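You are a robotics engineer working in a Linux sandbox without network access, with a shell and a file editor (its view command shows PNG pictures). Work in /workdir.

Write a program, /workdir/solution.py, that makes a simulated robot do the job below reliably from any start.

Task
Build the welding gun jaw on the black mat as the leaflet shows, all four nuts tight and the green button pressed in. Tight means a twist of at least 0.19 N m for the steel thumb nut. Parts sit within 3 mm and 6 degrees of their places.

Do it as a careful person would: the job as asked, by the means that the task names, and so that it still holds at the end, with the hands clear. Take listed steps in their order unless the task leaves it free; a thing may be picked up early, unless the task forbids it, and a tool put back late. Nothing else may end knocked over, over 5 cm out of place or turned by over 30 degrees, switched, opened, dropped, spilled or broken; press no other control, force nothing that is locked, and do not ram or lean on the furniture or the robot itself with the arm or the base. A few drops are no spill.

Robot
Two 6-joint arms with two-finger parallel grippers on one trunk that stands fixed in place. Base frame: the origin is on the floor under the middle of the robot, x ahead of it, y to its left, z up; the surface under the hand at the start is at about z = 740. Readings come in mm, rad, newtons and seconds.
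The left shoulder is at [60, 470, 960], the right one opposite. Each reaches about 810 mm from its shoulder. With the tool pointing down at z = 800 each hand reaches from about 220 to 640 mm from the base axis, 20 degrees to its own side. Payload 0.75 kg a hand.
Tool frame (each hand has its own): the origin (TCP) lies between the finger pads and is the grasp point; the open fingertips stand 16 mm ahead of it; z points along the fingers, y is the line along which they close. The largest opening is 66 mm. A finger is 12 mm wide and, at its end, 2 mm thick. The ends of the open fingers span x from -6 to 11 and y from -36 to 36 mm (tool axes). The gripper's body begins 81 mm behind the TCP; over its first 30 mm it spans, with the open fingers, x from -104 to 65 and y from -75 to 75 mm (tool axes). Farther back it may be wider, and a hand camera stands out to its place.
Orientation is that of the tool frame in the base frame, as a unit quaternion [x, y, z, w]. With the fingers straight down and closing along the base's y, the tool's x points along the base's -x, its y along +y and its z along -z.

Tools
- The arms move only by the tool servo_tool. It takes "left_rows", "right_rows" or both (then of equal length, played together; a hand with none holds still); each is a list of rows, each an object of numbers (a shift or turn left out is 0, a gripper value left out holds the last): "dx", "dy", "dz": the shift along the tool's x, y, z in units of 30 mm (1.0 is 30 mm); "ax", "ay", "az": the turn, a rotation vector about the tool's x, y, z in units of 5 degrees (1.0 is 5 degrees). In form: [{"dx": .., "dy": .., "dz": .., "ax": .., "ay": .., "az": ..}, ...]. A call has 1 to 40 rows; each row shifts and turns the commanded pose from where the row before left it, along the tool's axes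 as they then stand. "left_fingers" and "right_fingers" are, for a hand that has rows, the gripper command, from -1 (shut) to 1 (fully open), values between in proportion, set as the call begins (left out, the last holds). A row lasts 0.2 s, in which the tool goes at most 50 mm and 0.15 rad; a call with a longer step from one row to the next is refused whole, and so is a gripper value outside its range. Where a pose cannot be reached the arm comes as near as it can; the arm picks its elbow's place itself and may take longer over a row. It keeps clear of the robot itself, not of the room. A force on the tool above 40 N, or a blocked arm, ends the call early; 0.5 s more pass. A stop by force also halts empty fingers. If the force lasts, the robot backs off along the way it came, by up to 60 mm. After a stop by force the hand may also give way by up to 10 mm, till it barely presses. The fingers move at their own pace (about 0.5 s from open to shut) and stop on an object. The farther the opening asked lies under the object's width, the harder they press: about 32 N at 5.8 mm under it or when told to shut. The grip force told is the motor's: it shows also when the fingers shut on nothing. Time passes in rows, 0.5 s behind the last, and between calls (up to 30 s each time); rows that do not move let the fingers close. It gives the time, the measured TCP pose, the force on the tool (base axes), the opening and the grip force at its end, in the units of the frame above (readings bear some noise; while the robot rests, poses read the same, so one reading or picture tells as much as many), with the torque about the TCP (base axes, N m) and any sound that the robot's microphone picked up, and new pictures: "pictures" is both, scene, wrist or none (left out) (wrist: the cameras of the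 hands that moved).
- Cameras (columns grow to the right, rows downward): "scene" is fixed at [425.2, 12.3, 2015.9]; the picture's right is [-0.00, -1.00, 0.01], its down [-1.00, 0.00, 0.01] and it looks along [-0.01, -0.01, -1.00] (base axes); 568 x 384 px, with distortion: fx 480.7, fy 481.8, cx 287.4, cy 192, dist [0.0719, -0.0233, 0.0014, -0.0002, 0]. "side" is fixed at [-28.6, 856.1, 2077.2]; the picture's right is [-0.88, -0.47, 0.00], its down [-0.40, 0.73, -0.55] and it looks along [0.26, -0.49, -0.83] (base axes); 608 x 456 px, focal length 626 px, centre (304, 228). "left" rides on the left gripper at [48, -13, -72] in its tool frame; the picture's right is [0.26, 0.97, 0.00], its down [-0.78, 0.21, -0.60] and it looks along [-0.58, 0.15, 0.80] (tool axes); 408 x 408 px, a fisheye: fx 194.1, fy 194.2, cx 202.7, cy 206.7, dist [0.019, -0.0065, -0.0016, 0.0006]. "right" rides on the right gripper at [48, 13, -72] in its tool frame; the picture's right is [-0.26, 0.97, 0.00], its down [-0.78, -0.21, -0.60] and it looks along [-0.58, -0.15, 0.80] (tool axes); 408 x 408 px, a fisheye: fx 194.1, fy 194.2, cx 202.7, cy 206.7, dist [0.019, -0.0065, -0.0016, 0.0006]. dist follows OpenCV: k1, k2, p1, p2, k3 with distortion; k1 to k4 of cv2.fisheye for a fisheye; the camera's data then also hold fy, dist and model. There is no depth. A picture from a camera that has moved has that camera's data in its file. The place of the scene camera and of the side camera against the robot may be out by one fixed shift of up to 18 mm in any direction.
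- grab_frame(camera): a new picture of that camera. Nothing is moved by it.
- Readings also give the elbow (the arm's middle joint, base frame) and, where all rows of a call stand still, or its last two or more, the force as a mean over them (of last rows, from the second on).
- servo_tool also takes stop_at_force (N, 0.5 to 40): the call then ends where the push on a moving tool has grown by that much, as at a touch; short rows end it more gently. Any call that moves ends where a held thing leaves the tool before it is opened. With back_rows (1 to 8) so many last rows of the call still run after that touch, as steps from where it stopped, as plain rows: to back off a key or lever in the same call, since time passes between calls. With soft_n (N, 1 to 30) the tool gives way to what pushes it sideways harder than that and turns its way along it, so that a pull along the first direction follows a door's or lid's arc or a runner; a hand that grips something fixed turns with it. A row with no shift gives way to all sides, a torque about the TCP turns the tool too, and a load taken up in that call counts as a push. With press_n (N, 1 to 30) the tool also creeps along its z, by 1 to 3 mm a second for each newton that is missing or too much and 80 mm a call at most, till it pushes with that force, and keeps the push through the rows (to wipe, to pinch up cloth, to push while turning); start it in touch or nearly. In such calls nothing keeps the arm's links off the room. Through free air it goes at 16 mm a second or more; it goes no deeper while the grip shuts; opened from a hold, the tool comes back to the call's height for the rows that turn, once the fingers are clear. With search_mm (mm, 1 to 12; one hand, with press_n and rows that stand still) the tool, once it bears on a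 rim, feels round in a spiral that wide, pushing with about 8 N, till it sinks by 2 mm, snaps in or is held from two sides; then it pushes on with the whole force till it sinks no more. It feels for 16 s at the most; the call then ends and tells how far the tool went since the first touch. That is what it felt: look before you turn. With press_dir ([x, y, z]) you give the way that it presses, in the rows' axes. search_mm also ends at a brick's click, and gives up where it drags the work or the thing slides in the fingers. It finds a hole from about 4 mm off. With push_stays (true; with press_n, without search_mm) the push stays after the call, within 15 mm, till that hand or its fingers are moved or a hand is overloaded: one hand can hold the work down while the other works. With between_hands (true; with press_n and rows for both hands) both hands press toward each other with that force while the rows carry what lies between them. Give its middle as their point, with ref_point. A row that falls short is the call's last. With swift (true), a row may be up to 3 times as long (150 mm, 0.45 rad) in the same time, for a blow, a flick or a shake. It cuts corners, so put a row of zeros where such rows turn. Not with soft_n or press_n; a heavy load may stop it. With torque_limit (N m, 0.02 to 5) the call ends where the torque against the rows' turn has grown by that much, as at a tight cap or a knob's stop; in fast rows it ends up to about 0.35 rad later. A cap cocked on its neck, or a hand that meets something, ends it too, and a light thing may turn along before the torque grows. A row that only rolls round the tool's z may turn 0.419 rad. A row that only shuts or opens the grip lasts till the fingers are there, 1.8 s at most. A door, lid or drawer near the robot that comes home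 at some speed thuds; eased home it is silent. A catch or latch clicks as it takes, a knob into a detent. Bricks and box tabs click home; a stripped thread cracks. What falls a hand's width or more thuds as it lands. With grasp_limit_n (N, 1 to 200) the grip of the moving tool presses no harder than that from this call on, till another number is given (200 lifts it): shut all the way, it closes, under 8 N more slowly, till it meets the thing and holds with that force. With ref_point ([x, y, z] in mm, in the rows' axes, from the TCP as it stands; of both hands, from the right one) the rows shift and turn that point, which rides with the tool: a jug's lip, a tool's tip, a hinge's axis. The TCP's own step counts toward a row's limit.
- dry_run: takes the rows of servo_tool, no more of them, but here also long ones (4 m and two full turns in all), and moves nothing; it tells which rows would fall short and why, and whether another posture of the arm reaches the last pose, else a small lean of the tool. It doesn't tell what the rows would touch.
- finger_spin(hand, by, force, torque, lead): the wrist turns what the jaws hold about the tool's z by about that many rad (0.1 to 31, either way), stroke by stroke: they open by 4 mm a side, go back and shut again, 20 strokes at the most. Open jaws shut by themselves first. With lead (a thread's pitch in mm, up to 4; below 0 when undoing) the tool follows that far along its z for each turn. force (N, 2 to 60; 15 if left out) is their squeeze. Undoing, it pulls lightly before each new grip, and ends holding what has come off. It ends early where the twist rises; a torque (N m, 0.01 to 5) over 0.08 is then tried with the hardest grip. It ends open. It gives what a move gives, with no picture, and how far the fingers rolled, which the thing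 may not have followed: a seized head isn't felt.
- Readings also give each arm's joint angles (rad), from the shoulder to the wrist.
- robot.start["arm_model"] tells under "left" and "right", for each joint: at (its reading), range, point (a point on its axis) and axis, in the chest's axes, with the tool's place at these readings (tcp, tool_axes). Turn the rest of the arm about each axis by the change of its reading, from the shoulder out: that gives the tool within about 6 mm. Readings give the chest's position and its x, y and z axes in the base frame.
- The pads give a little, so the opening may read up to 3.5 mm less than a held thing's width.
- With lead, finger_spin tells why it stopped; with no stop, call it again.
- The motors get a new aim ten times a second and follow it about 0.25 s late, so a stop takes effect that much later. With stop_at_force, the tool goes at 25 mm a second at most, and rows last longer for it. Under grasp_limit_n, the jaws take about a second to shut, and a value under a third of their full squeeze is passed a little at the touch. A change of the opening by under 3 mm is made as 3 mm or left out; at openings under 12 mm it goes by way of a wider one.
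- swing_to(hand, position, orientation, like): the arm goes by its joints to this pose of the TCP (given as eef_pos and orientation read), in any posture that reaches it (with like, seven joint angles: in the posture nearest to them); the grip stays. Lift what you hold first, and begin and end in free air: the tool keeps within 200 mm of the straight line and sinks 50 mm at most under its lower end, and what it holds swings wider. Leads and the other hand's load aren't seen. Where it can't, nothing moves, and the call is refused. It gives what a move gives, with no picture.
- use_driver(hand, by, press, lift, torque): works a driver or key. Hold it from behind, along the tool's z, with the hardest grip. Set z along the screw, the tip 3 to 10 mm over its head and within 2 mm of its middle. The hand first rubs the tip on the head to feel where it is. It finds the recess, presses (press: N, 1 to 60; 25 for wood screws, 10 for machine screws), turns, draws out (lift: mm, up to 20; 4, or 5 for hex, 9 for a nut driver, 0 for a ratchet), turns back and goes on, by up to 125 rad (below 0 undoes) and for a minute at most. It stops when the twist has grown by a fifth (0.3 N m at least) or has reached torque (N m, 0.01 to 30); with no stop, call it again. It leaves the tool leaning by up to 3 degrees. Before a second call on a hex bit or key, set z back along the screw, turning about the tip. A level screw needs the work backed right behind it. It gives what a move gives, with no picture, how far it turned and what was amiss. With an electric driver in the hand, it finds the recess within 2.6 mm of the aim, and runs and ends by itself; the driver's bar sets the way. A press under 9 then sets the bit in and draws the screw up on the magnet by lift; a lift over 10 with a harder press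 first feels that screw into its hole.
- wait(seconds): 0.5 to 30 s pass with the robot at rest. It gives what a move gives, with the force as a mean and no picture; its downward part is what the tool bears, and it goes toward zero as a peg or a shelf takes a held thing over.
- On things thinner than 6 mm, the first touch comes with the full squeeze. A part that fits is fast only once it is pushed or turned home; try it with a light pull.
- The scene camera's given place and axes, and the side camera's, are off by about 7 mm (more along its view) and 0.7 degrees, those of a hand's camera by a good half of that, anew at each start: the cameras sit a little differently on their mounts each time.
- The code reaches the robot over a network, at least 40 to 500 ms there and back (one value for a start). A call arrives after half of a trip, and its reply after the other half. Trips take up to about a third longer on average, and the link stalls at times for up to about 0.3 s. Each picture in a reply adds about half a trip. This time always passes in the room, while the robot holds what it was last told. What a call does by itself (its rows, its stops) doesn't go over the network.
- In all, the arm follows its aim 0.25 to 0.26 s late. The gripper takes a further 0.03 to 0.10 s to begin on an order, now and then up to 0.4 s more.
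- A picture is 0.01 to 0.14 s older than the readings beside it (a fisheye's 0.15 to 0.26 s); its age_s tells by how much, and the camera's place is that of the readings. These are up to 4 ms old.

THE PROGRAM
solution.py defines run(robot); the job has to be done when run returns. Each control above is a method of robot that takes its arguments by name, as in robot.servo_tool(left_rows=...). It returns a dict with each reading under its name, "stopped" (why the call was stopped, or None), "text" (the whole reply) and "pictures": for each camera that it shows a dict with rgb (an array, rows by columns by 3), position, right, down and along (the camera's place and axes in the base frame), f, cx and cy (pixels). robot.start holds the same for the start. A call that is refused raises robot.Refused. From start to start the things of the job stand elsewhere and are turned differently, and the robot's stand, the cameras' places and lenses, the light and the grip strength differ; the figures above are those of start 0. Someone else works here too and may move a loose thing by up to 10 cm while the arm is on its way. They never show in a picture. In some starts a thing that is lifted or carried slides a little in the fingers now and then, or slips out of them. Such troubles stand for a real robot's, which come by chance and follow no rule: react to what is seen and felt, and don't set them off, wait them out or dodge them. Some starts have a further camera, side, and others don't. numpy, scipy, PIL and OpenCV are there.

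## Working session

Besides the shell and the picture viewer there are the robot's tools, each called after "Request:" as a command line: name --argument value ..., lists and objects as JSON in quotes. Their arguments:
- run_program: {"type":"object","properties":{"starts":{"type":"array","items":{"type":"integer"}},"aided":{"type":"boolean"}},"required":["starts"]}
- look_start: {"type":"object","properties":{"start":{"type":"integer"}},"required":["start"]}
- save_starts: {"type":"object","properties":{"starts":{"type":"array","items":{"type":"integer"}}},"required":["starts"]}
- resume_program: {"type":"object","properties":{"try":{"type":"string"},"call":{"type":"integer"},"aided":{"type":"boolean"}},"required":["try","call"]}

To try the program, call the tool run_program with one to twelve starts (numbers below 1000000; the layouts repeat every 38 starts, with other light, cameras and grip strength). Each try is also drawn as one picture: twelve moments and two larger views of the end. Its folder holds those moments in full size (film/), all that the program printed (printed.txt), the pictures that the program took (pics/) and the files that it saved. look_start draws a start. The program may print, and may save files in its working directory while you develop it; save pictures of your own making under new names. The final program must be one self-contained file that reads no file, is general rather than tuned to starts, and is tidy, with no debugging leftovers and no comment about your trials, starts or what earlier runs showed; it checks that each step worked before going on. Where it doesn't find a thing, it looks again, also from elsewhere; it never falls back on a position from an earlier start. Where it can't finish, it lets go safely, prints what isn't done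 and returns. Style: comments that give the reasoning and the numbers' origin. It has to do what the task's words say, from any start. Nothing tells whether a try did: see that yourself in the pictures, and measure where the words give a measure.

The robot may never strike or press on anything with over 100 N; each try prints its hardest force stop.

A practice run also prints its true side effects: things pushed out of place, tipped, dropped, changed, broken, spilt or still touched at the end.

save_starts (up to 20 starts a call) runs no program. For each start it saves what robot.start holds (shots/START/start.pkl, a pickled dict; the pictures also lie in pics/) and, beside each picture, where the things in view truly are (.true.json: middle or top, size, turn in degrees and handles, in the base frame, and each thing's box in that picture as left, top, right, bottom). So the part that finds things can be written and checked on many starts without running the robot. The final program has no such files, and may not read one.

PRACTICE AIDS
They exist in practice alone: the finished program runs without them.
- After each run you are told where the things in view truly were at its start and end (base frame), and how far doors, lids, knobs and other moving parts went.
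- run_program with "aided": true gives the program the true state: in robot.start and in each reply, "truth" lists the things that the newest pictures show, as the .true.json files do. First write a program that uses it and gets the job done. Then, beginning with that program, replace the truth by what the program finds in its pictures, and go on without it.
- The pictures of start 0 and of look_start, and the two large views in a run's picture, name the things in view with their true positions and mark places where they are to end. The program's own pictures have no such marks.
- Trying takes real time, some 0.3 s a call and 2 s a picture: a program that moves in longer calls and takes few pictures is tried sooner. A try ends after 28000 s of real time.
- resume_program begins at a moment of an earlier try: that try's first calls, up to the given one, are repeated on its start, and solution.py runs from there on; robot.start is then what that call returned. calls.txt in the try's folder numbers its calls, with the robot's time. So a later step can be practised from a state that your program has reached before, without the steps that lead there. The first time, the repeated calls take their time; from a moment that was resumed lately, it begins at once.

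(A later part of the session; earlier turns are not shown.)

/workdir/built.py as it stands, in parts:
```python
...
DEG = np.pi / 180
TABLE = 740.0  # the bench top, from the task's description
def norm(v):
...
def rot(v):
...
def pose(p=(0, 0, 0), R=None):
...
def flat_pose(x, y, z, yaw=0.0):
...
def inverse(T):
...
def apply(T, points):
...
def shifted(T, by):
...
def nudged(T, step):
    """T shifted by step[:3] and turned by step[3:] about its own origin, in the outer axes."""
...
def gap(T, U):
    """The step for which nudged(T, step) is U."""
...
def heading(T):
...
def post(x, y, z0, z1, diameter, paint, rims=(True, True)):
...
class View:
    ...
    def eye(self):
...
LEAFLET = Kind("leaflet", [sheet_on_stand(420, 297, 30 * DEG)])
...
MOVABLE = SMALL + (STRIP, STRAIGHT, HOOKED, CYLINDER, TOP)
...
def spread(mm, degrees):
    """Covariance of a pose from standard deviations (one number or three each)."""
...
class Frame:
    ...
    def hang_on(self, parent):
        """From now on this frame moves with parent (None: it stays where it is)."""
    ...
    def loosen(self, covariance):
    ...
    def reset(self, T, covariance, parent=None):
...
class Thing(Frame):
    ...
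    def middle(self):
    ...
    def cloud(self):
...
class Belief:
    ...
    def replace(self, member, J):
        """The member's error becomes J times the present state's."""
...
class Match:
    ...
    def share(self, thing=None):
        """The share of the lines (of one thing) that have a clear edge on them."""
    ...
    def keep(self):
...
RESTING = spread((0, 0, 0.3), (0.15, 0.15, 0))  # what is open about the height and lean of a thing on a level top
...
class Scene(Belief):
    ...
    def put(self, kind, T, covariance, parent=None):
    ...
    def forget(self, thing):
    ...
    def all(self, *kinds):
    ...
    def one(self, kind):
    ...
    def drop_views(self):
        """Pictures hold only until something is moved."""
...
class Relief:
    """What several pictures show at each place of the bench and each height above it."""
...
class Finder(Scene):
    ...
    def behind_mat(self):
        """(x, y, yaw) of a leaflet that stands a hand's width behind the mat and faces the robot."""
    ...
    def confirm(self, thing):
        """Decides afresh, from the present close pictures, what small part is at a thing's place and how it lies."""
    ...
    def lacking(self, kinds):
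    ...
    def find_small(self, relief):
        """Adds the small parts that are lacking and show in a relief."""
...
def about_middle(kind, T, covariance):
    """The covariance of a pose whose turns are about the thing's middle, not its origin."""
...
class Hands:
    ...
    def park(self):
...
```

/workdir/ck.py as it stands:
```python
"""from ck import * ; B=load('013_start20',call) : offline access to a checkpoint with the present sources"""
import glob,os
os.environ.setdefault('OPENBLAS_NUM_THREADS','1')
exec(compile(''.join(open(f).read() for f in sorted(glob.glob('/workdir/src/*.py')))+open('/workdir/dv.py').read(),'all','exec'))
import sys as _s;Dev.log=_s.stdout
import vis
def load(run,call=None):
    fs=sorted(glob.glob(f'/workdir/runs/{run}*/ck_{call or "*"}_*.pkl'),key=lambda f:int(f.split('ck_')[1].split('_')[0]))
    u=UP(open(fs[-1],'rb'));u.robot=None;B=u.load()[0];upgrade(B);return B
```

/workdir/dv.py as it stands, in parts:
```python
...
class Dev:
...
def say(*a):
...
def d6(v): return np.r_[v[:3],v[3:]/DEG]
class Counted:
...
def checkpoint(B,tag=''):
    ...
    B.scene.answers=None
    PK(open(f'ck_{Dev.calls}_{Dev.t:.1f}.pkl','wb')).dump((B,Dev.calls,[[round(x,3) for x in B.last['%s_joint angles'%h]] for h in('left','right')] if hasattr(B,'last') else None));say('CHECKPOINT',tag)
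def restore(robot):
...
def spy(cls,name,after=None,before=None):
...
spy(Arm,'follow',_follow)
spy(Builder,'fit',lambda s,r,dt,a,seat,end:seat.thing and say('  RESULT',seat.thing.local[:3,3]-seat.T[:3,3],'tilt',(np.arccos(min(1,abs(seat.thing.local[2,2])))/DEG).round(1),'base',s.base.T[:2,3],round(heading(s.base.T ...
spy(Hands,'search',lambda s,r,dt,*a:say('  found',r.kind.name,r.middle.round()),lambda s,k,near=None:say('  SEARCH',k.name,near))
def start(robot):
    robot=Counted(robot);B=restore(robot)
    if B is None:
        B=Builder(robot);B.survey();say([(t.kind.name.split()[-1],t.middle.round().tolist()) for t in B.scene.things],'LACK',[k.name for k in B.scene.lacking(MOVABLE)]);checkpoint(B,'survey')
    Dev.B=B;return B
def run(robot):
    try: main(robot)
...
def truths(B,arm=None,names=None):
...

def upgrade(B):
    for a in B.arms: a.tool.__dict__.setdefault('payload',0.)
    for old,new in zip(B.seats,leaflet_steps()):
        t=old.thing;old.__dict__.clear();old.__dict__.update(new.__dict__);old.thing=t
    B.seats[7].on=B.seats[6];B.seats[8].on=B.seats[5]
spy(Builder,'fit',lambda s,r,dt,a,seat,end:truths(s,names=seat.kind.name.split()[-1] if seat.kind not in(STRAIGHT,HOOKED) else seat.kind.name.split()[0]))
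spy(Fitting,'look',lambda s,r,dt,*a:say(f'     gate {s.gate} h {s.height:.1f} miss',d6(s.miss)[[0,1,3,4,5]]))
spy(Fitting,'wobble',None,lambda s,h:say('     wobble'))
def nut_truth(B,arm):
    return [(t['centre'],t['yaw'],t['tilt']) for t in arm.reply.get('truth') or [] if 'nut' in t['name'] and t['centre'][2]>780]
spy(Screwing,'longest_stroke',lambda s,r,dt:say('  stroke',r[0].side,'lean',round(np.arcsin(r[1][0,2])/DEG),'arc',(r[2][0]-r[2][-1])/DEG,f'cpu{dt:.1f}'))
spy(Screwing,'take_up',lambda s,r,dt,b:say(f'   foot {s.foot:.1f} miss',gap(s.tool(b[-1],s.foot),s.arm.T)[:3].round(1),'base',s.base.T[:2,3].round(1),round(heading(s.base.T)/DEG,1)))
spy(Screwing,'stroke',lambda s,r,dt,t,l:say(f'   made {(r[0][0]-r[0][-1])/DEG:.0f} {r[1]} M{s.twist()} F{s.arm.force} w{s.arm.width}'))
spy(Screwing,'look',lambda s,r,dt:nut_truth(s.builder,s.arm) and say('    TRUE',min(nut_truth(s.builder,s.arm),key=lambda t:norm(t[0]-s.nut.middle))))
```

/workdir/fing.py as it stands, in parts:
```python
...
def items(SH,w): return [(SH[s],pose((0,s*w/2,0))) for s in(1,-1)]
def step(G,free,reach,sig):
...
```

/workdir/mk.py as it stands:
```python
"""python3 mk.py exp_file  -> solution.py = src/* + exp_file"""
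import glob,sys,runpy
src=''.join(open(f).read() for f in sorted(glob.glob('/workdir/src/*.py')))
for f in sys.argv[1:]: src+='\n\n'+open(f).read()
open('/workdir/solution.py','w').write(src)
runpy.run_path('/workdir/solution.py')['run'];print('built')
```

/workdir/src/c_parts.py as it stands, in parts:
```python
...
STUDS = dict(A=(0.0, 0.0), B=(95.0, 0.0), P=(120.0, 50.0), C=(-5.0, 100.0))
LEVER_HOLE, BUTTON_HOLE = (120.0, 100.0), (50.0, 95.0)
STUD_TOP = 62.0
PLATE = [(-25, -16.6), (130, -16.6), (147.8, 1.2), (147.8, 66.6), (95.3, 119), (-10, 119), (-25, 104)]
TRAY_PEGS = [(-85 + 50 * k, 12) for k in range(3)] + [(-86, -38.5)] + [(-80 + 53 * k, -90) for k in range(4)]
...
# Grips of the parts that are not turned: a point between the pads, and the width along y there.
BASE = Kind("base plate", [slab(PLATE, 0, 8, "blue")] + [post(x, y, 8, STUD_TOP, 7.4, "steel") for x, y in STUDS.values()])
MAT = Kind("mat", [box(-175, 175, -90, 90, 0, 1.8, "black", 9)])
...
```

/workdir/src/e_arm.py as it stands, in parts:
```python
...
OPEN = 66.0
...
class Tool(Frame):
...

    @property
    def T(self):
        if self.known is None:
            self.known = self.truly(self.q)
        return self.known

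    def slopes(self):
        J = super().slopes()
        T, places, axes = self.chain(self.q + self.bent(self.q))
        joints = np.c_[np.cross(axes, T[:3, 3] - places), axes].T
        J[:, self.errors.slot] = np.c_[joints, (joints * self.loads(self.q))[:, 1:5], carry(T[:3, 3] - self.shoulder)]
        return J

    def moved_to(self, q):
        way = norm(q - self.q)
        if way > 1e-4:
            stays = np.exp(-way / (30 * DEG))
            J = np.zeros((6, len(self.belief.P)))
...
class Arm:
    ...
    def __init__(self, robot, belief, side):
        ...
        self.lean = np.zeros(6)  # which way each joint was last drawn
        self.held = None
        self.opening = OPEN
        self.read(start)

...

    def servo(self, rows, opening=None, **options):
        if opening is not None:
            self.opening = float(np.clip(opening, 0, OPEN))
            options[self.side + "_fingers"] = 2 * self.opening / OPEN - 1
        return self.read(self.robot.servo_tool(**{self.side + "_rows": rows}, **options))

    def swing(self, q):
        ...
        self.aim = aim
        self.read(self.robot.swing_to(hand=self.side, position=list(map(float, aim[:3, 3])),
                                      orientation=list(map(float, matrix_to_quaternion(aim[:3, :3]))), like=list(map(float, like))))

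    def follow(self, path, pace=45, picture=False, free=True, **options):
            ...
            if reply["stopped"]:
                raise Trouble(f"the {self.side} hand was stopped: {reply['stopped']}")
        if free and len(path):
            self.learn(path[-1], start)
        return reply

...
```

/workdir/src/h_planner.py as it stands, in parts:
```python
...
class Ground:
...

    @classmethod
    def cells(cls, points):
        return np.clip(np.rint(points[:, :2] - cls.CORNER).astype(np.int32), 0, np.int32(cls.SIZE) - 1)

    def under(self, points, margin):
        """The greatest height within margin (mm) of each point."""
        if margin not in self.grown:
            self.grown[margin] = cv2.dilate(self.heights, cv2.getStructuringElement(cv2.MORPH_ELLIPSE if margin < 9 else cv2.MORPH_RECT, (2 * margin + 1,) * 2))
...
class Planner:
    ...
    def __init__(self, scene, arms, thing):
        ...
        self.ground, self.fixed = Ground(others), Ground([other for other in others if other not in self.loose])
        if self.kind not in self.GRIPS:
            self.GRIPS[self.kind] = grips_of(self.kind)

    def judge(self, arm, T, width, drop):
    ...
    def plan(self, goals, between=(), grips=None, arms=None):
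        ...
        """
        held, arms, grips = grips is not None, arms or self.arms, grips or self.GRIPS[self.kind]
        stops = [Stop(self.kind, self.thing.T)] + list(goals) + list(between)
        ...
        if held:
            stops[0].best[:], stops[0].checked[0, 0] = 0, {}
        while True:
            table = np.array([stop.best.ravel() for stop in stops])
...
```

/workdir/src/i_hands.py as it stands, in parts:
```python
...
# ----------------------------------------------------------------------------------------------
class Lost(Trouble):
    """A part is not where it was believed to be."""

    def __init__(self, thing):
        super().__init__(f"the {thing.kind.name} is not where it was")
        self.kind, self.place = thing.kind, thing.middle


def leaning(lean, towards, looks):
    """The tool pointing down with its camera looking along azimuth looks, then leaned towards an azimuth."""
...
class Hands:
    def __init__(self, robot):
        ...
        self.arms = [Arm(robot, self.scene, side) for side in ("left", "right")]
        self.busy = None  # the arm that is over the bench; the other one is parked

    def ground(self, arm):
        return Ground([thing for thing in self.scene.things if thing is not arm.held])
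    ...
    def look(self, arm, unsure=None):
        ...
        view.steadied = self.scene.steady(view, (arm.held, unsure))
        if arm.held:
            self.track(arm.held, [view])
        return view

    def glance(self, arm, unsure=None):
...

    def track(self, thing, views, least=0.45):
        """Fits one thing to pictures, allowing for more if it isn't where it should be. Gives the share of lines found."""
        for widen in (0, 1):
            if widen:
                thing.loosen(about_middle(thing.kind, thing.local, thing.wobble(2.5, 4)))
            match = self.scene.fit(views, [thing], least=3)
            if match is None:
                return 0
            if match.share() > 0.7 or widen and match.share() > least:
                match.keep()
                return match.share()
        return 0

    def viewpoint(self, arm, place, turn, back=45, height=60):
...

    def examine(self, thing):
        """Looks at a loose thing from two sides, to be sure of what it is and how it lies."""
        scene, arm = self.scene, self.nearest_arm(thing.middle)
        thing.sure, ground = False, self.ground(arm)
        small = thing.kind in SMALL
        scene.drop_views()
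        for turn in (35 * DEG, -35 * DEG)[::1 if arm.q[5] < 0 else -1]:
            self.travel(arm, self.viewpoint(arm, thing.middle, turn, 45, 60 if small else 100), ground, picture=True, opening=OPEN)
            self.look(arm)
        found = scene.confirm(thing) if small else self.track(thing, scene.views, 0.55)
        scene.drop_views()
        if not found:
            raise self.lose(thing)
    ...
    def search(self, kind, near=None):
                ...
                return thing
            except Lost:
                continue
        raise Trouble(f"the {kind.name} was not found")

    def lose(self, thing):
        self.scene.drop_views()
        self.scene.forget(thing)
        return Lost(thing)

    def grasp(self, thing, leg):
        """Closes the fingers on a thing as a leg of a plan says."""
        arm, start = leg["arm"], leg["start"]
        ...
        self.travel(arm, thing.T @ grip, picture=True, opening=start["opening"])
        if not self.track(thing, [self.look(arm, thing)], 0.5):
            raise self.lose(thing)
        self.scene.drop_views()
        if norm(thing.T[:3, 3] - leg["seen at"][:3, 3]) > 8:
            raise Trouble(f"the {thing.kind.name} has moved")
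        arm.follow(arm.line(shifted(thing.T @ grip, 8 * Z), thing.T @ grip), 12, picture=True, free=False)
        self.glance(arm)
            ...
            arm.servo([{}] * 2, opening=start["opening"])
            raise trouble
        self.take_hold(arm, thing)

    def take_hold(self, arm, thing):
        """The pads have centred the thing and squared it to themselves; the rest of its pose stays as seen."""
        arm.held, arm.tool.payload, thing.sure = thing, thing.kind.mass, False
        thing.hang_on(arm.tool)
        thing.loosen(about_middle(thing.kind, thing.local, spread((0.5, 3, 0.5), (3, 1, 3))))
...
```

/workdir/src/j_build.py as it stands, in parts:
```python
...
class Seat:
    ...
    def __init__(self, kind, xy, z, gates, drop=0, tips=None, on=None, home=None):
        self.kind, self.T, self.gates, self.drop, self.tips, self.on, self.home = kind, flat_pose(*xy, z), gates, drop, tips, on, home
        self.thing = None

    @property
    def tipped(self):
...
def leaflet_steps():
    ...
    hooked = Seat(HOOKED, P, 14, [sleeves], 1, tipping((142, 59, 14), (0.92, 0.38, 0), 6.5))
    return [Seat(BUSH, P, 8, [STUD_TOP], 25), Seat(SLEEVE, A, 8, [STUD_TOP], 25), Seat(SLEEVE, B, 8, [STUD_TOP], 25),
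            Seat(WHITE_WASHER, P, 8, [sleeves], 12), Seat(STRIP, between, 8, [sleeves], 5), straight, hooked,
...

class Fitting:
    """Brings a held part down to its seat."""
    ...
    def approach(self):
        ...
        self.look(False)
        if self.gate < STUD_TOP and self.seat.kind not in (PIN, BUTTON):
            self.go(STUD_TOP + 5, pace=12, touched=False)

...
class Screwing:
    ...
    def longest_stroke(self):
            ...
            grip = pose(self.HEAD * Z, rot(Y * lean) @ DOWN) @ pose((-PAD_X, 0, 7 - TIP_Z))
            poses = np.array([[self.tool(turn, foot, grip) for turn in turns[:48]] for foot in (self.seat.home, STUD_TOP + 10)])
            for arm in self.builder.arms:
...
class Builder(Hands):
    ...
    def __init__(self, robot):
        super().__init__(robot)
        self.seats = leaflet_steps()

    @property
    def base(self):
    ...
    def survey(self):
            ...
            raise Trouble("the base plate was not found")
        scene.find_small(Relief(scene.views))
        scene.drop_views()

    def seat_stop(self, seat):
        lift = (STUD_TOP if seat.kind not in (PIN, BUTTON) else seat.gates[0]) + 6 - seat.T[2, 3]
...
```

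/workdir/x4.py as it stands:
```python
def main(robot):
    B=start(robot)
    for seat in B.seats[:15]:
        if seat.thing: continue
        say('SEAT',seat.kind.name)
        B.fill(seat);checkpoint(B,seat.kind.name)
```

```bash
cd /workdir; python3 - <<'E'
import re
def sub(f,a,b,n=1):
    s=open(f).read();assert s.count(a)>=1,(f,a);assert n==0 or s.count(a)==n,(f,a,s.count(a));open(f,'w').write(s.replace(a,b))
sub('src/c_parts.py','''STUD_TOP = 62.0
''','''LONG, SHORT = 62.0, 57.0  # the tops of studs A and B, which take a washer under the nut, and of P and C
''')
sub('src/c_parts.py','[post(x, y, 8, STUD_TOP, 7.4, "steel") for x, y in STUDS.values()]','[post(*xy, 8, LONG if name in "AB" else SHORT, 7.4, "steel") for name, xy in STUDS.items()]')

sub('src/e_arm.py','''        self.held = None
        self.opening = OPEN
''','''        self.held, self.held_width = None, 0.0
''')
sub('src/e_arm.py','''    def servo(self, rows, opening=None, **options):
        if opening is not None:
            self.opening = float(np.clip(opening, 0, OPEN))
            options[self.side + "_fingers"] = 2 * self.opening / OPEN - 1
        return self.read(self.robot.servo_tool(**{self.side + "_rows": rows}, **options))
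''','''    @property
    def emptied(self):
        """Whether what the fingers held has got out of them."""
        return self.held is not None and self.width < self.held_width - 3.5

    def order(self, control, **arguments):
        try:
            return self.read(control(**arguments))
        except self.robot.Refused as refusal:
            self.aim = None
            raise Trouble(f"the {self.side} arm refused: {refusal}")

    def servo(self, rows, opening=None, **options):
        if opening is not None:
            options[self.side + "_fingers"] = float(np.clip(2 * opening / OPEN - 1, -1, 1))
        return self.order(self.robot.servo_tool, **{self.side + "_rows": rows}, **options)
''')
sub('src/e_arm.py','''        self.read(self.robot.swing_to(hand=self.side, position=list(map(float, aim[:3, 3])),
                                      orientation=list(map(float, matrix_to_quaternion(aim[:3, :3]))), like=list(map(float, like))))
''','''        self.order(self.robot.swing_to, hand=self.side, position=list(map(float, aim[:3, 3])),
                   orientation=list(map(float, matrix_to_quaternion(aim[:3, :3]))), like=list(map(float, like)))
        if self.aim is None:
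            raise Trouble(f"the {self.side} hand was stopped: {self.reply['stopped']}")
''')
sub('src/e_arm.py','''                raise Trouble(f"the {self.side} hand was stopped: {reply['stopped']}")
        if free''','''                raise Trouble(f"the {self.side} hand was stopped: {reply['stopped']}")
        if self.emptied:
            raise Trouble(f"the {self.held.kind.name} has slipped out")
        if free''')

# hands
sub('src/i_hands.py','''class Lost(Trouble):
    """A part is not where it was believed to be."""

    def __init__(self, thing):
        super().__init__(f"the {thing.kind.name} is not where it was")
        self.kind, self.place = thing.kind, thing.middle


''','')
sub('src/i_hands.py','''        self.busy = None  # the arm that is over the bench; the other one is parked
''','''        self.busy = None  # the arm that is over the bench; the other one is parked
        self.lost = []  # (kind, last place) of the parts that have gone astray
''')
sub('src/i_hands.py','''        if arm.held:
            self.track(arm.held, [view])
        return view
''','''        if arm.held and not self.track(arm.held, [view]):
            # It may have slid along the pads, or swung between them.
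            pivot = carry(arm.held.local[:3, 3] - (PAD_X, 0, TIP_Z - 5))
            self.track(arm.held, [view], 0.6, pivot @ spread((4, 0.3, 4), (0.5, 10, 0.5)) @ pivot.T)
        return view
''')
sub('src/i_hands.py','''    def track(self, thing, views, least=0.45):
        """Fits one thing to pictures, allowing for more if it isn't where it should be. Gives the share of lines found."""
        for widen in (0, 1):
            if widen:
                thing.loosen(about_middle(thing.kind, thing.local, thing.wobble(2.5, 4)))
            match = self.scene.fit(views, [thing], least=3)
            if match is None:
                return 0
            if match.share() > 0.7 or widen and match.share() > least:
                match.keep()
                return match.share()
        return 0
''','''    def track(self, thing, views, least=0.45, doubt=None):
        """Fits one thing to pictures, with more doubt if it isn't where it should be. Gives the share of lines found."""
        doubt = about_middle(thing.kind, thing.local, thing.wobble(2.5, 4)) if doubt is None else doubt
        for extra, needed in ((0 * doubt, 0.7), (doubt, least)):
            thing.loosen(extra)
            match = self.scene.fit(views, [thing], least=3)
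            if match and match.share() > needed:
                match.keep()
                return match.share()
            thing.loosen(-extra)
        return 0
''')
sub('src/i_hands.py','''            except Lost:
                continue
''','''            except Trouble:
                if thing in scene.things:
                    scene.forget(thing)
                    raise
                self.lost.pop()
''')
sub('src/i_hands.py','''        self.scene.forget(thing)
        return Lost(thing)

    def grasp(self, thing, leg):''','''        self.scene.forget(thing)
        self.lost.append((thing.kind, np.r_[thing.middle[:2], TABLE + 15]))
        return Trouble(f"the {thing.kind.name} is not where it was")

    def close_on(self, thing, leg):''')
sub('src/i_hands.py','''        if not self.track(thing, [self.look(arm, thing)], 0.5):
            raise self.lose(thing)
        self.scene.drop_views()
        if norm(thing.T[:3, 3] - leg["seen at"][:3, 3]) > 8:
            raise Trouble(f"the {thing.kind.name} has moved")
''','''        seen = self.track(thing, [self.look(arm, thing)], 0.5)
        self.scene.drop_views()
        if not seen or norm(thing.T[:3, 3] - leg["seen at"][:3, 3]) > 8:
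            raise Trouble(f"the {thing.kind.name} has moved")
''')
sub('src/i_hands.py','''            raise trouble
        self.take_hold(arm, thing)
''','''            raise trouble
''')
sub('src/i_hands.py','''        arm.held, arm.tool.payload, thing.sure = thing, thing.kind.mass, False
''','''        arm.held, arm.held_width, arm.tool.payload, thing.sure = thing, arm.width, thing.kind.mass, False
''')
s=open('src/i_hands.py').read()
s+='''
    def set_aside(self, arm):
        """Lays the held part on a free spot of the bench, or failing that on what is right below it."""
        thing, planner = arm.held, Planner(self.scene, self.arms, arm.held)
        leg = planner.plan(planner.spots(thing.middle), (), self.held_grip(arm), [arm])
        room = (thing.cloud[:, 2] - planner.ground.under(thing.cloud, 0)).min()
        self.put_down(arm, leg["end"] if leg else dict(part=shifted(thing.T, -room * Z), rise=0, opening=arm.width + 10))

    def recover(self):
        """After a mishap: gets the busy hand up and empty."""
        arm = self.busy
        self.scene.drop_views()
        if arm is None:
            return
        arm.servo([{}] * 2)
        if arm.emptied:
            self.lose(self.let_go(arm, OPEN / 2))
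        elif not arm.held:
            arm.servo([{}] * 3, opening=arm.width + 8)
        arm.follow(arm.line(shifted(arm.T, max(self.ground(arm).rise(arm, arm.T), 5) * Z)), 15, picture=True, free=False)
        self.glance(arm)
        if arm.held:
            self.set_aside(arm)

    def persist(self, step, *arguments, patience=8):
        """Repeats a step until it says that it is done, clearing up after each mishap."""
        mishaps = []
        for _ in range(3 * patience):
            try:
                if self.upset:
                    self.recover()
                self.upset = False
                while self.lost:
                    self.search(*self.lost.pop())
                if step(*arguments):
                    return
            except Trouble as trouble:
                self.upset = True
                mishaps.append(str(trouble))
                if len(mishaps) >= patience:
                    break
        raise Trouble("; ".join(dict.fromkeys(mishaps)) or "the step came to no end")
'''
s=s.replace('''that have gone astray
''','''that have gone astray
        self.upset = False  # a step has been broken off, and the hand is wherever that happened
''')
open('src/i_hands.py','w').write(s)

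f='src/j_build.py'
s=open(f).read()
a=s.index('    return [Seat(BUSH');b=s.index('class Fitting:')
s=s[:a]+'''    return [Seat(BUSH, P, 8, [SHORT], 25), Seat(SLEEVE, A, 8, [LONG], 25), Seat(SLEEVE, B, 8, [LONG], 25),
            Seat(WHITE_WASHER, P, 8, [sleeves], 12), Seat(STRIP, between, 8, [sleeves], 5), straight, hooked,
            Seat(WHITE_WASHER, P, 32, [sleeves], 2, on=hooked), Seat(STRIP, between, 32, [sleeves], 2, on=straight),
            Seat(CYLINDER, C, 8, [SHORT], 1), Seat(SPACER, C, 20, [SHORT], 25), Seat(PIN, LEVER_HOLE, 14, [28, 20], 2),
            Seat(TOP, A, 38, [LONG, SHORT], 1), Seat(BROWN_WASHER, A, 46, [LONG], 8), Seat(BROWN_WASHER, B, 46, [LONG], 8),
            # A nut sinks 3 mm before its thread begins, and is home 8 mm lower.
            *(Seat(NUT, stud, top - 3, [top + 1], 1, home=top - 11) for stud, top in ((A, LONG), (B, LONG), (P, SHORT), (C, SHORT))),
            Seat(BUTTON, BUTTON_HOLE, 43, [46], home=39)]


'''+s[b:]
s=s.replace('''        self.thing = None

''','''        self.thing, self.done = None, False

''',1)
s=s.replace('''        if self.gate < STUD_TOP and self.seat.kind not in (PIN, BUTTON):
            self.go(STUD_TOP + 5, pace=12, touched=False)''','''        if self.gate < SHORT and self.seat.kind not in (PIN, BUTTON):
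            self.go(LONG + 5, pace=12, touched=False)''')
s=s.replace('(self.seat.home, STUD_TOP + 10)','(self.seat.home, LONG + 10)')
a=s.index('    def seat_stop(self, seat):')
s=s[:a]+'''    def seat_stop(self, seat, base=None):
        lift = (LONG if seat.kind not in (PIN, BUTTON) else seat.gates[0]) + 6 - seat.T[2, 3]
        raised = apply(seat.tipped, seat.T[:3, 3])[2] - seat.T[2, 3] + 1 if seat.on and base is None else 0
        return Stop(seat.kind, (self.base.T if base is None else base) @ shifted(seat.T, raised * Z), lift, seat.drop, 1.5)

    def carry(self, thing, seat=None):
        """Takes a part one leg towards its seat, or (with no seat) out of the way; a part that hinders this goes first.

        Parts go by way of the bench where they have to be turned over or change hands.
        """
        self.examine(thing)
        planner = Planner(self.scene, self.arms, thing)
        goals = [self.seat_stop(seat)] if seat else planner.spots(thing.middle)
        riders = [] if thing.kind in SMALL else planner.riders(thing.T) + planner.riders(goals[0].T)
        if riders:
            return self.carry(riders[0])
        leg = planner.plan(goals)
        if seat and (not leg or leg["cost"] > 2.3):
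            leg = planner.plan(goals, planner.spots((thing.middle + self.base.middle) / 2))
        if not leg:
            raise Trouble(f"there is no way to move the {thing.kind.name}")
        blockers = leg["start"]["blockers"] | leg["end"]["blockers"]
        if blockers and seat:
            return self.carry(min(blockers, key=lambda other: norm(other.middle - thing.middle)))
        arm, last = leg["arm"], seat and leg["stop"] is goals[0]
        self.close_on(thing, leg)
        self.take_hold(arm, thing)
        arm.follow(arm.line(shifted(arm.T, 35 * Z)), 15, picture=True, free=False)
        self.glance(arm)
        onward = planner.plan([self.seat_stop(seat) if last else leg["stop"]], (), self.held_grip(arm), [arm])
        if not onward:
            self.set_aside(arm)
        elif last:
            self.fit(arm, seat, onward["end"])
        else:
            self.put_down(arm, onward["end"])

    def fit(self, arm, seat, end):
        fitting = Fitting(self, arm, seat, end)
        fitting.approach()
        for gate in seat.gates:
            fitting.enter(gate)
        fitting.lower()
        seat.place = seat.tipped @ fitting.place
        thing = self.let_go(arm, end["opening"], self.base)
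        thing.reset(seat.place, about_middle(thing.kind, seat.place, thing.wobble((0.4, 0.4, 1.5), 1 if seat.steady else 1.5)), self.base)
        seat.thing, thing.built = thing, True
        self.base.loosen(4 * self.JOSTLED)
        arm.follow(arm.line(shifted(arm.T, 25 * Z)), 15, picture=True, free=False)

    def check(self, seat):
        """Makes sure that a part that has been let go sits in its place; if not, it counts as loose again."""
        thing = seat.thing
        seen = self.track(thing, [self.look(self.busy, thing)]) or self.track(thing, self.look_round(thing), 0.4)
        self.scene.drop_views()
        off = apply(thing.local, thing.shape.middle) - apply(seat.place, thing.shape.middle)
        if seen and norm(off[:2]) < 4 and off[2] < 4:
            thing.sure = seat.steady
            return
        seat.thing, thing.built = None, False
        thing.hang_on(None)
        raise Trouble(f"the {seat.kind.name} does not sit right")

    def press(self, seat):
        """Pushes the button home with the shut fingertips."""
        button = seat.thing
        tips = [pose(Z * BUTTON.height, rot(Y * lean * DEG) @ DOWN) @ pose((-PAD_X, 0, -TIP_Z)) for lean in range(-45, 46, 3)]
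        grips = dict(T=np.array(tips), width=np.zeros(len(tips)), cost=np.zeros(len(tips)))
        leg = Planner(self.scene, self.arms, button).plan([Stop(BUTTON, button.T, 15, 0, 1.5)], (), grips)
        if not leg:
            raise Trouble("no hand can press the button")
        arm, tool = leg["arm"], inverse(self.base.T) @ leg["end"]["tool"]
        self.travel(arm, self.base.T @ tool, picture=True, opening=0)
        for above in (5, -2):
            self.glance(arm)
            arm.follow(arm.line(shifted(self.base.T @ tool, above * Z)), 6, picture=True, free=above > 0)
        self.glance(arm)
        for force in (10, 20, 30):
            arm.servo([{}] * 10, press_n=force, press_dir=list(map(float, -arm.T[2, :3])), pictures="wrist")
            self.glance(arm)
        arm.aim = None
        arm.follow(arm.line(shifted(arm.T, 25 * Z)), 15, picture=True, opening=OPEN, free=False)
        button.loosen(spread((0, 0, 2), 0))
        seen = self.track(button, [self.look(arm, button)])
        self.scene.drop_views()
        if not seen or button.local[2, 3] > seat.home + 1.5:
            raise Trouble("the button has not gone in")

    def work_at(self, seat):
        """Does the next thing that one step of the leaflet needs, and tells whether that was the last."""
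        if not seat.thing:
            spare = [thing for thing in self.scene.all(seat.kind) if not thing.built]
            nearest = min(spare, key=lambda thing: norm(thing.middle - self.base.middle), default=None)
            self.carry(nearest or self.search(seat.kind), seat)
            return False
        self.check(seat)
        if seat.kind is NUT:
            screwing = Screwing(self, seat)
            screwing.tighten(screwing.run_down())
        if seat.kind is BUTTON:
            self.press(seat)
        seat.done = True
        return True

    def workplace(self):
        """Where the base plate has to be for the hands to reach all seats: as it lies, if that will do."""
        large = [seat for seat in self.seats if seat.kind in (STRAIGHT, HOOKED, CYLINDER, TOP)]

        def efforts(base):
            stops = [self.seat_stop(seat, base) for seat in large]
            for stop, seat in zip(stops, large):
                stop.rate(self.arms, Planner.grips(seat.kind))
            return np.array([stop.best.min() for stop in stops])

        if efforts(self.base.T).max() < 1.4:
            return None
        ground = Ground([thing for thing in self.scene.things if thing is not self.base and not thing.built and thing.kind not in SMALL])
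        loose = Ground([thing for thing in self.scene.all(*SMALL) if not thing.built])
        arms = np.vstack([apply(seat.T, seat.kind.shape.cloud[::4]) for seat in large[:2]])
        best = (np.inf, None)
        for x, y, turn in itertools.product(range(-45, 136, 15), (0, -15, -30, -45), (-12, 0, 12)):
            T = self.base.T @ flat_pose(x + 60, y + 50, 0, turn * DEG) @ pose((-60, -50, 0))
            swept = np.vstack([apply(nudged(self.base.T, share * gap(self.base.T, T)), BASE.shape.cloud[::4]) for share in (0.25, 0.5, 0.75, 1)])
            if max(ground.under(np.vstack([swept, apply(T, arms)]), 7).max(), loose.under(swept, 5).max()) < TABLE + 4:
                # Each mm that the plate hangs over the mat's edge (25 mm off at the left and the front) counts extra.
                cost = efforts(T).sum() + 0.003 * np.hypot(x, y) + 0.01 * (abs(turn) + max(-x - 25, 0) + max(-y - 25, 0))
                best = min(best, (cost, T), key=lambda entry: entry[0])
        return best[1]

    def slide(self, handle, goal):
        """Draws the base plate towards a pose on the mat by a part that sits on it. Tells whether it is there already."""
        base, mat = self.base, self.scene.one(MAT)
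        miss = lambda: norm((apply(mat.T @ goal, BASE.shape.cloud) - base.cloud)[:, :2]).max()
        if miss() < 2:
            return True
        leg = Planner(self.scene, self.arms, handle).plan([Stop(handle.kind, mat.T @ goal @ handle.local, 10, 80)])
        if not leg:
            raise Trouble("no hand can slide the base plate")
        arm = leg["arm"]
        self.close_on(handle, leg)
        try:
            base.hang_on(arm.tool)
            wanted = arm.T
            for _ in range(5):
                # The plate's friction keeps the soft arm behind its aim, so each round adds what still lacks.
                way = mat.T @ goal @ inverse(base.T)
                wanted = nudged(wanted, gap(arm.T, way @ arm.T) * (1, 1, 0, 0, 0, 1))
                arm.follow(arm.line(wanted), 10, picture=True, free=False)
                base.loosen(spread(1.5, 1))
                self.glance(arm)
                if miss() < 1:
                    break
            arm.follow([arm.q], free=False)
        finally:
            base.hang_on(None)
            base.reset(flat_pose(*base.T[:2, 3], (mat.T @ goal)[2, 3], heading(base.T)), RESTING + 4 * self.JOSTLED)
        arm.servo([{}] * 3, opening=leg["start"]["opening"])
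        arm.follow(arm.line(shifted(arm.T, 25 * Z)), 15, picture=True, free=False)
        self.glance(arm)
        return False

    def build(self):
        self.survey()
        on_mat = lambda T: inverse(self.scene.one(MAT).T) @ T
        found_at = on_mat(self.base.T)
        for seat in self.seats:
            self.persist(self.work_at, seat)
            # The first strip is the first part by which a hand can both draw and turn the plate.
            if seat is self.seats[4] and (place := self.workplace()) is not None:
                self.persist(self.slide, seat.thing, on_mat(place))
        self.persist(self.slide, self.scene.one(TOP), found_at)
'''
s=s.replace("self.thing, self.done = None, False","self.thing, self.place, self.done = None, None, False")
open(f,'w').write(s)
sub('src/h_planner.py','''        if self.kind not in self.GRIPS:
            self.GRIPS[self.kind] = grips_of(self.kind)
''','''
    @classmethod
    def grips(cls, kind):
        if kind not in cls.GRIPS:
            cls.GRIPS[kind] = grips_of(kind)
        return cls.GRIPS[kind]
''')
sub('src/h_planner.py','grips or self.GRIPS[self.kind]','grips or self.grips(self.kind)')
sub('src/h_planner.py','''            stops[0].best[:], stops[0].checked[0, 0] = 0, {}
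''','''            stops[0].best[:], stops[0].checked = 0, dict.fromkeys(np.ndindex(stops[0].best.shape), {})
''')
sub('src/i_hands.py','''    def examine(self, thing):
        """Looks at a loose thing from two sides, to be sure of what it is and how it lies."""
        scene, arm = self.scene, self.nearest_arm(thing.middle)
        thing.sure, ground = False, self.ground(arm)
        small = thing.kind in SMALL
        scene.drop_views()
        for turn in (35 * DEG, -35 * DEG)[::1 if arm.q[5] < 0 else -1]:
            self.travel(arm, self.viewpoint(arm, thing.middle, turn, 45, 60 if small else 100), ground, picture=True, opening=OPEN)
            self.look(arm)
        found = scene.confirm(thing) if small else self.track(thing, scene.views, 0.55)
        scene.drop_views()
''','''    def look_round(self, thing):
        """Takes views of a thing from two sides."""
        arm = self.nearest_arm(thing.middle)
        thing.sure, ground = False, self.ground(arm)
        self.scene.drop_views()
        for turn in (35 * DEG, -35 * DEG)[::1 if arm.q[5] < 0 else -1]:
            self.travel(arm, self.viewpoint(arm, thing.middle, turn, 45, 60 if thing.kind in SMALL else 100), ground, picture=True, opening=OPEN)
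            self.look(arm)
        return self.scene.views

    def examine(self, thing):
        """Makes sure of what a loose thing is and how it lies."""
        views = self.look_round(thing)
        found = self.scene.confirm(thing) if thing.kind in SMALL else self.track(thing, views, 0.55)
        self.scene.drop_views()
''')
E
grep -n "STUD_TOP\|Lost\|\.opening\b" src/*.py dv.py
```

```text
(no output)
```

```bash
cd /workdir; python3 - <<'E'
def sub(f,a,b,n=1):
    s=open(f).read();assert s.count(a)>=1,(f,a);assert n==0 or s.count(a)==n,(f,a,s.count(a));open(f,'w').write(s.replace(a,b))
s=open('dv.py').read()
import re
s='\n'.join(l for l in s.split('\n') if not l.startswith("spy(Builder,'fit'"))
a=s.index('def upgrade(B):');b=s.index("spy(Fitting,'look'")
s=s[:a]+'''def upgrade(B):
    for a in B.arms: a.tool.__dict__.setdefault('payload',0.);a.__dict__.setdefault('held_width',a.width)
    B.__dict__.setdefault('lost',[]);B.__dict__.setdefault('upset',False)
    for old,new in zip(B.seats,leaflet_steps()):
        keep=dict(thing=old.thing,done=getattr(old,'done',old.thing is not None),place=getattr(old,'place',old.T));old.__dict__.clear();old.__dict__.update(new.__dict__);old.__dict__.update(keep)
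    B.seats[7].on=B.seats[6];B.seats[8].on=B.seats[5]
def _check(s,r,dt,seat):
    t=seat.thing;say('  RESULT',apply(t.local,t.shape.middle)-apply(seat.place,t.shape.middle),'z',t.local[2,3].round(1),'tilt',(np.arccos(min(1,abs(t.local[2,2])))/DEG).round(1),'base',s.base.T[:2,3],round(heading(s.base.T)/DEG,1))
    truths(s,names=seat.kind.name.split()[-1] if seat.kind not in(STRAIGHT,HOOKED) else seat.kind.name.split()[0])
spy(Builder,'check',_check)
def _tr(self,*a): say('  TROUBLE',*a);Exception.__init__(self,*a)
Trouble.__init__=_tr
def _work(s,seat):
    if Dev.seat is not seat or seat.thing and seat.home: checkpoint(s);say('SEAT',s.seats.index(seat),seat.kind.name)
    Dev.seat=seat
Dev.seat=None
spy(Builder,'work_at',None,_work)
spy(Builder,'slide',lambda s,r,dt,h,g:say('  slide',r,d6(gap(s.base.T,s.scene.one(MAT).T@g))),lambda s,h,g:(checkpoint(s),say('SLIDE',d6(gap(s.base.T,s.scene.one(MAT).T@g)))))
spy(Builder,'workplace',lambda s,r,dt:say('  workplace',r is not None and d6(gap(s.base.T,r)),f'cpu{dt:.1f}'))
spy(Builder,'survey',lambda B,r,dt:say([(t.kind.name.split()[-1],t.middle.round().astype(int).tolist()) for t in B.scene.things],'LACK',[k.name for k in B.scene.lacking(MOVABLE)]))
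'''+s[b:]
a=s.index('def start(robot):');b=s.index('def run(robot):')
s=s[:a]+'''def start(robot):
    robot=Counted(robot);Dev.B=B=restore(robot) or Builder(robot);return B
'''+s[b:]
s=s.replace("say('CHECKPOINT',tag)","tag and say('CHECKPOINT',tag)")
open('dv.py','w').write(s)
sub('src/j_build.py','''        self.survey()
        on_mat = lambda T: inverse(self.scene.one(MAT).T) @ T
        found_at = on_mat(self.base.T)
        for seat in self.seats:
            self.persist(self.work_at, seat)
            # The first strip is the first part by which a hand can both draw and turn the plate.
            if seat is self.seats[4] and (place := self.workplace()) is not None:
                self.persist(self.slide, seat.thing, on_mat(place))
        self.persist(self.slide, self.scene.one(TOP), found_at)
''','''        for seat in self.seats:
            # The first strip is the first part by which a hand can both draw and turn the plate.
            if seat is self.seats[5] and not seat.thing and (place := self.workplace()) is not None:
                self.persist(self.slide, self.seats[4].thing, inverse(self.scene.one(MAT).T) @ place)
            if not seat.done:
                self.persist(self.work_at, seat)
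        self.persist(self.slide, self.scene.one(TOP), self.found_at)
''')
sub('src/j_build.py','''        scene.find_small(Relief(scene.views))
        scene.drop_views()
''','''        # The mat lies under the plate and the leaflet stands behind it, also where they don't show well.
        x, y, yaw = scene.behind_mat()
        for kind, T in ((MAT, self.base.T @ pose((124.5, 49.5, -2.2))), (LEAFLET, flat_pose(x, y, TABLE, yaw))):
            if scene.lacking([kind]):
                scene.put(kind, T, RESTING).sure = False
        scene.find_small(Relief(scene.views))
        scene.drop_views()
        self.found_at = inverse(scene.one(MAT).T) @ self.base.T
''')
sub('src/j_build.py','''        self.seats = leaflet_steps()
''','''        self.seats = leaflet_steps()
        self.found_at = None  # the base plate's pose on the mat at the start
''')
sub('dv.py',"B.__dict__.setdefault('lost',[]);","B.__dict__.setdefault('lost',[]);B.__dict__.setdefault('found_at',pose((-124.5,-49.5,2.2)));")
open('x4.py','w').write('''def main(robot):
    B=start(robot)
    if not B.base: B.survey()
    B.build();B.park();say('DONE');print('done',round(Dev.t))
''')
E
cat > t30.py <<'E'
from ck import *
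B=load('032',418);S=B.scene
print(d6(gap(np.eye(4),inverse(S.one(MAT).T)@B.base.T)), d6(gap(np.eye(4),inverse(B.base.T)@S.one(LEAFLET).T)))
B=load('016_start1',28);S=B.scene
print(d6(gap(np.eye(4),inverse(S.one(MAT).T)@B.base.T)), d6(gap(np.eye(4),inverse(B.base.T)@S.one(LEAFLET).T)))
B=load('016_start2',28);S=B.scene
print(d6(gap(np.eye(4),inverse(S.one(MAT).T)@B.base.T)), d6(gap(np.eye(4),inverse(B.base.T)@S.one(LEAFLET).T)))
E
python3 t30.py; python3 mk.py dv.py x4.py
```

```text
[ 118.72   55.85    2.6    -0.02   -0.11 -178.14] [ 86.78 247.92  -2.36  -0.01   0.11  -3.22]
[124.95  50.12   3.2   -0.07   0.18 179.95] [ 84.76 244.89  -2.62  -0.01   0.07  -1.32]
[-125.64  -49.95    2.68   -0.03   -0.11    0.08] [110.98 203.83  -2.84   0.06   0.02   1.29]
built
```

```bash
cd /workdir; python3 - <<'E'
s=open('dv.py').read()
s=s.replace("B.__dict__.setdefault('found_at',pose((-124.5,-49.5,2.2)));","B.__dict__.setdefault('found_at',flat_pose(125,50,2.6,np.pi));")
open('dv.py','w').write(s)
E
python3 mk.py dv.py x4.py
```

```text
built
```

Request:
resume_program --try "032_start1" --call 418 --aided true

```text
start 1: the program ran to its end; ended at 2106 s after 166 calls; force stops 0; side effects: none; picture: runs/033_start1/film.png
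truly, at the start (base frame, mm): brown insulating strip middle [294.0, -340.0, 755.0], turned -86.0 degrees; white insulating sleeve middle [248.0, 92.0, 755.0], turned -121.0 degrees; white thrust washer middle [530.0, 337.0, 769.0], turned -90.0 degrees; brown insulating washer middle [530.0, 187.0, 768.0], turned -90.0 degrees; brown insulating strip middle [352.0, -336.0, 755.0], turned -86.0 degrees; white insulating sleeve middle [362.0, 170.0, 773.0], turned 4.0 degrees; white thrust washer middle [530.0, 262.0, 769.0], turned -90.0 degrees; brown insulating washer middle [475.0, 187.0, 768.0], turned -90.0 degrees; straight copper arm middle [293.0, -88.0, 749.0], turned -85.0 degrees; brass pivot bush middle [602.0, 365.0, 755.0], turned 129.0 degrees; hooked copper arm middle [280.0, 257.0, 749.0], turned -90.0 degrees; small air cylinder middle [416.0, -351.0, 754.0], turned -103.0 degrees; steel link pin middle [584.0, -32.0, 751.0], turned 41.0 degrees; black spacer middle [222.0, 237.0, 749.0], turned 93.0 degrees; blue handle plate middle [604.0, -393.0, 760.0], turned -52.0 degrees; green trigger button middle [614.0, 205.0, 749.0], turned 109.0 degrees
truly, at the end (base frame, mm): brown insulating washer middle [403.0, -26.0, 791.0], turned -136.0 degrees; brown insulating strip middle [402.0, 24.0, 754.0], turned 89.0 degrees; brown insulating washer middle [403.0, 70.0, 791.0], turned -116.0 degrees; straight copper arm middle [409.0, -58.0, 766.0], turned -92.0 degrees; hooked copper arm middle [475.0, -90.0, 766.0], turned -90.0 degrees; small air cylinder middle [503.0, 12.0, 765.0], turned -91.0 degrees; blue handle plate middle [455.0, 7.0, 801.0], turned -90.0 degrees; green trigger button middle [499.0, 18.0, 792.0], turned 95.0 degrees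; steel thumb nut middle [404.0, 70.0, 802.0], turned -66.0 degrees; steel thumb nut middle [453.0, -51.0, 797.0], turned 23.0 degrees; steel thumb nut middle [403.0, -25.0, 802.0], turned -176.0 degrees; steel thumb nut middle [504.0, 74.0, 798.0], turned -148.0 degrees; grey strip rest middle [322.0, -338.0, 746.0], turned -86.0 degrees
done 2106
```

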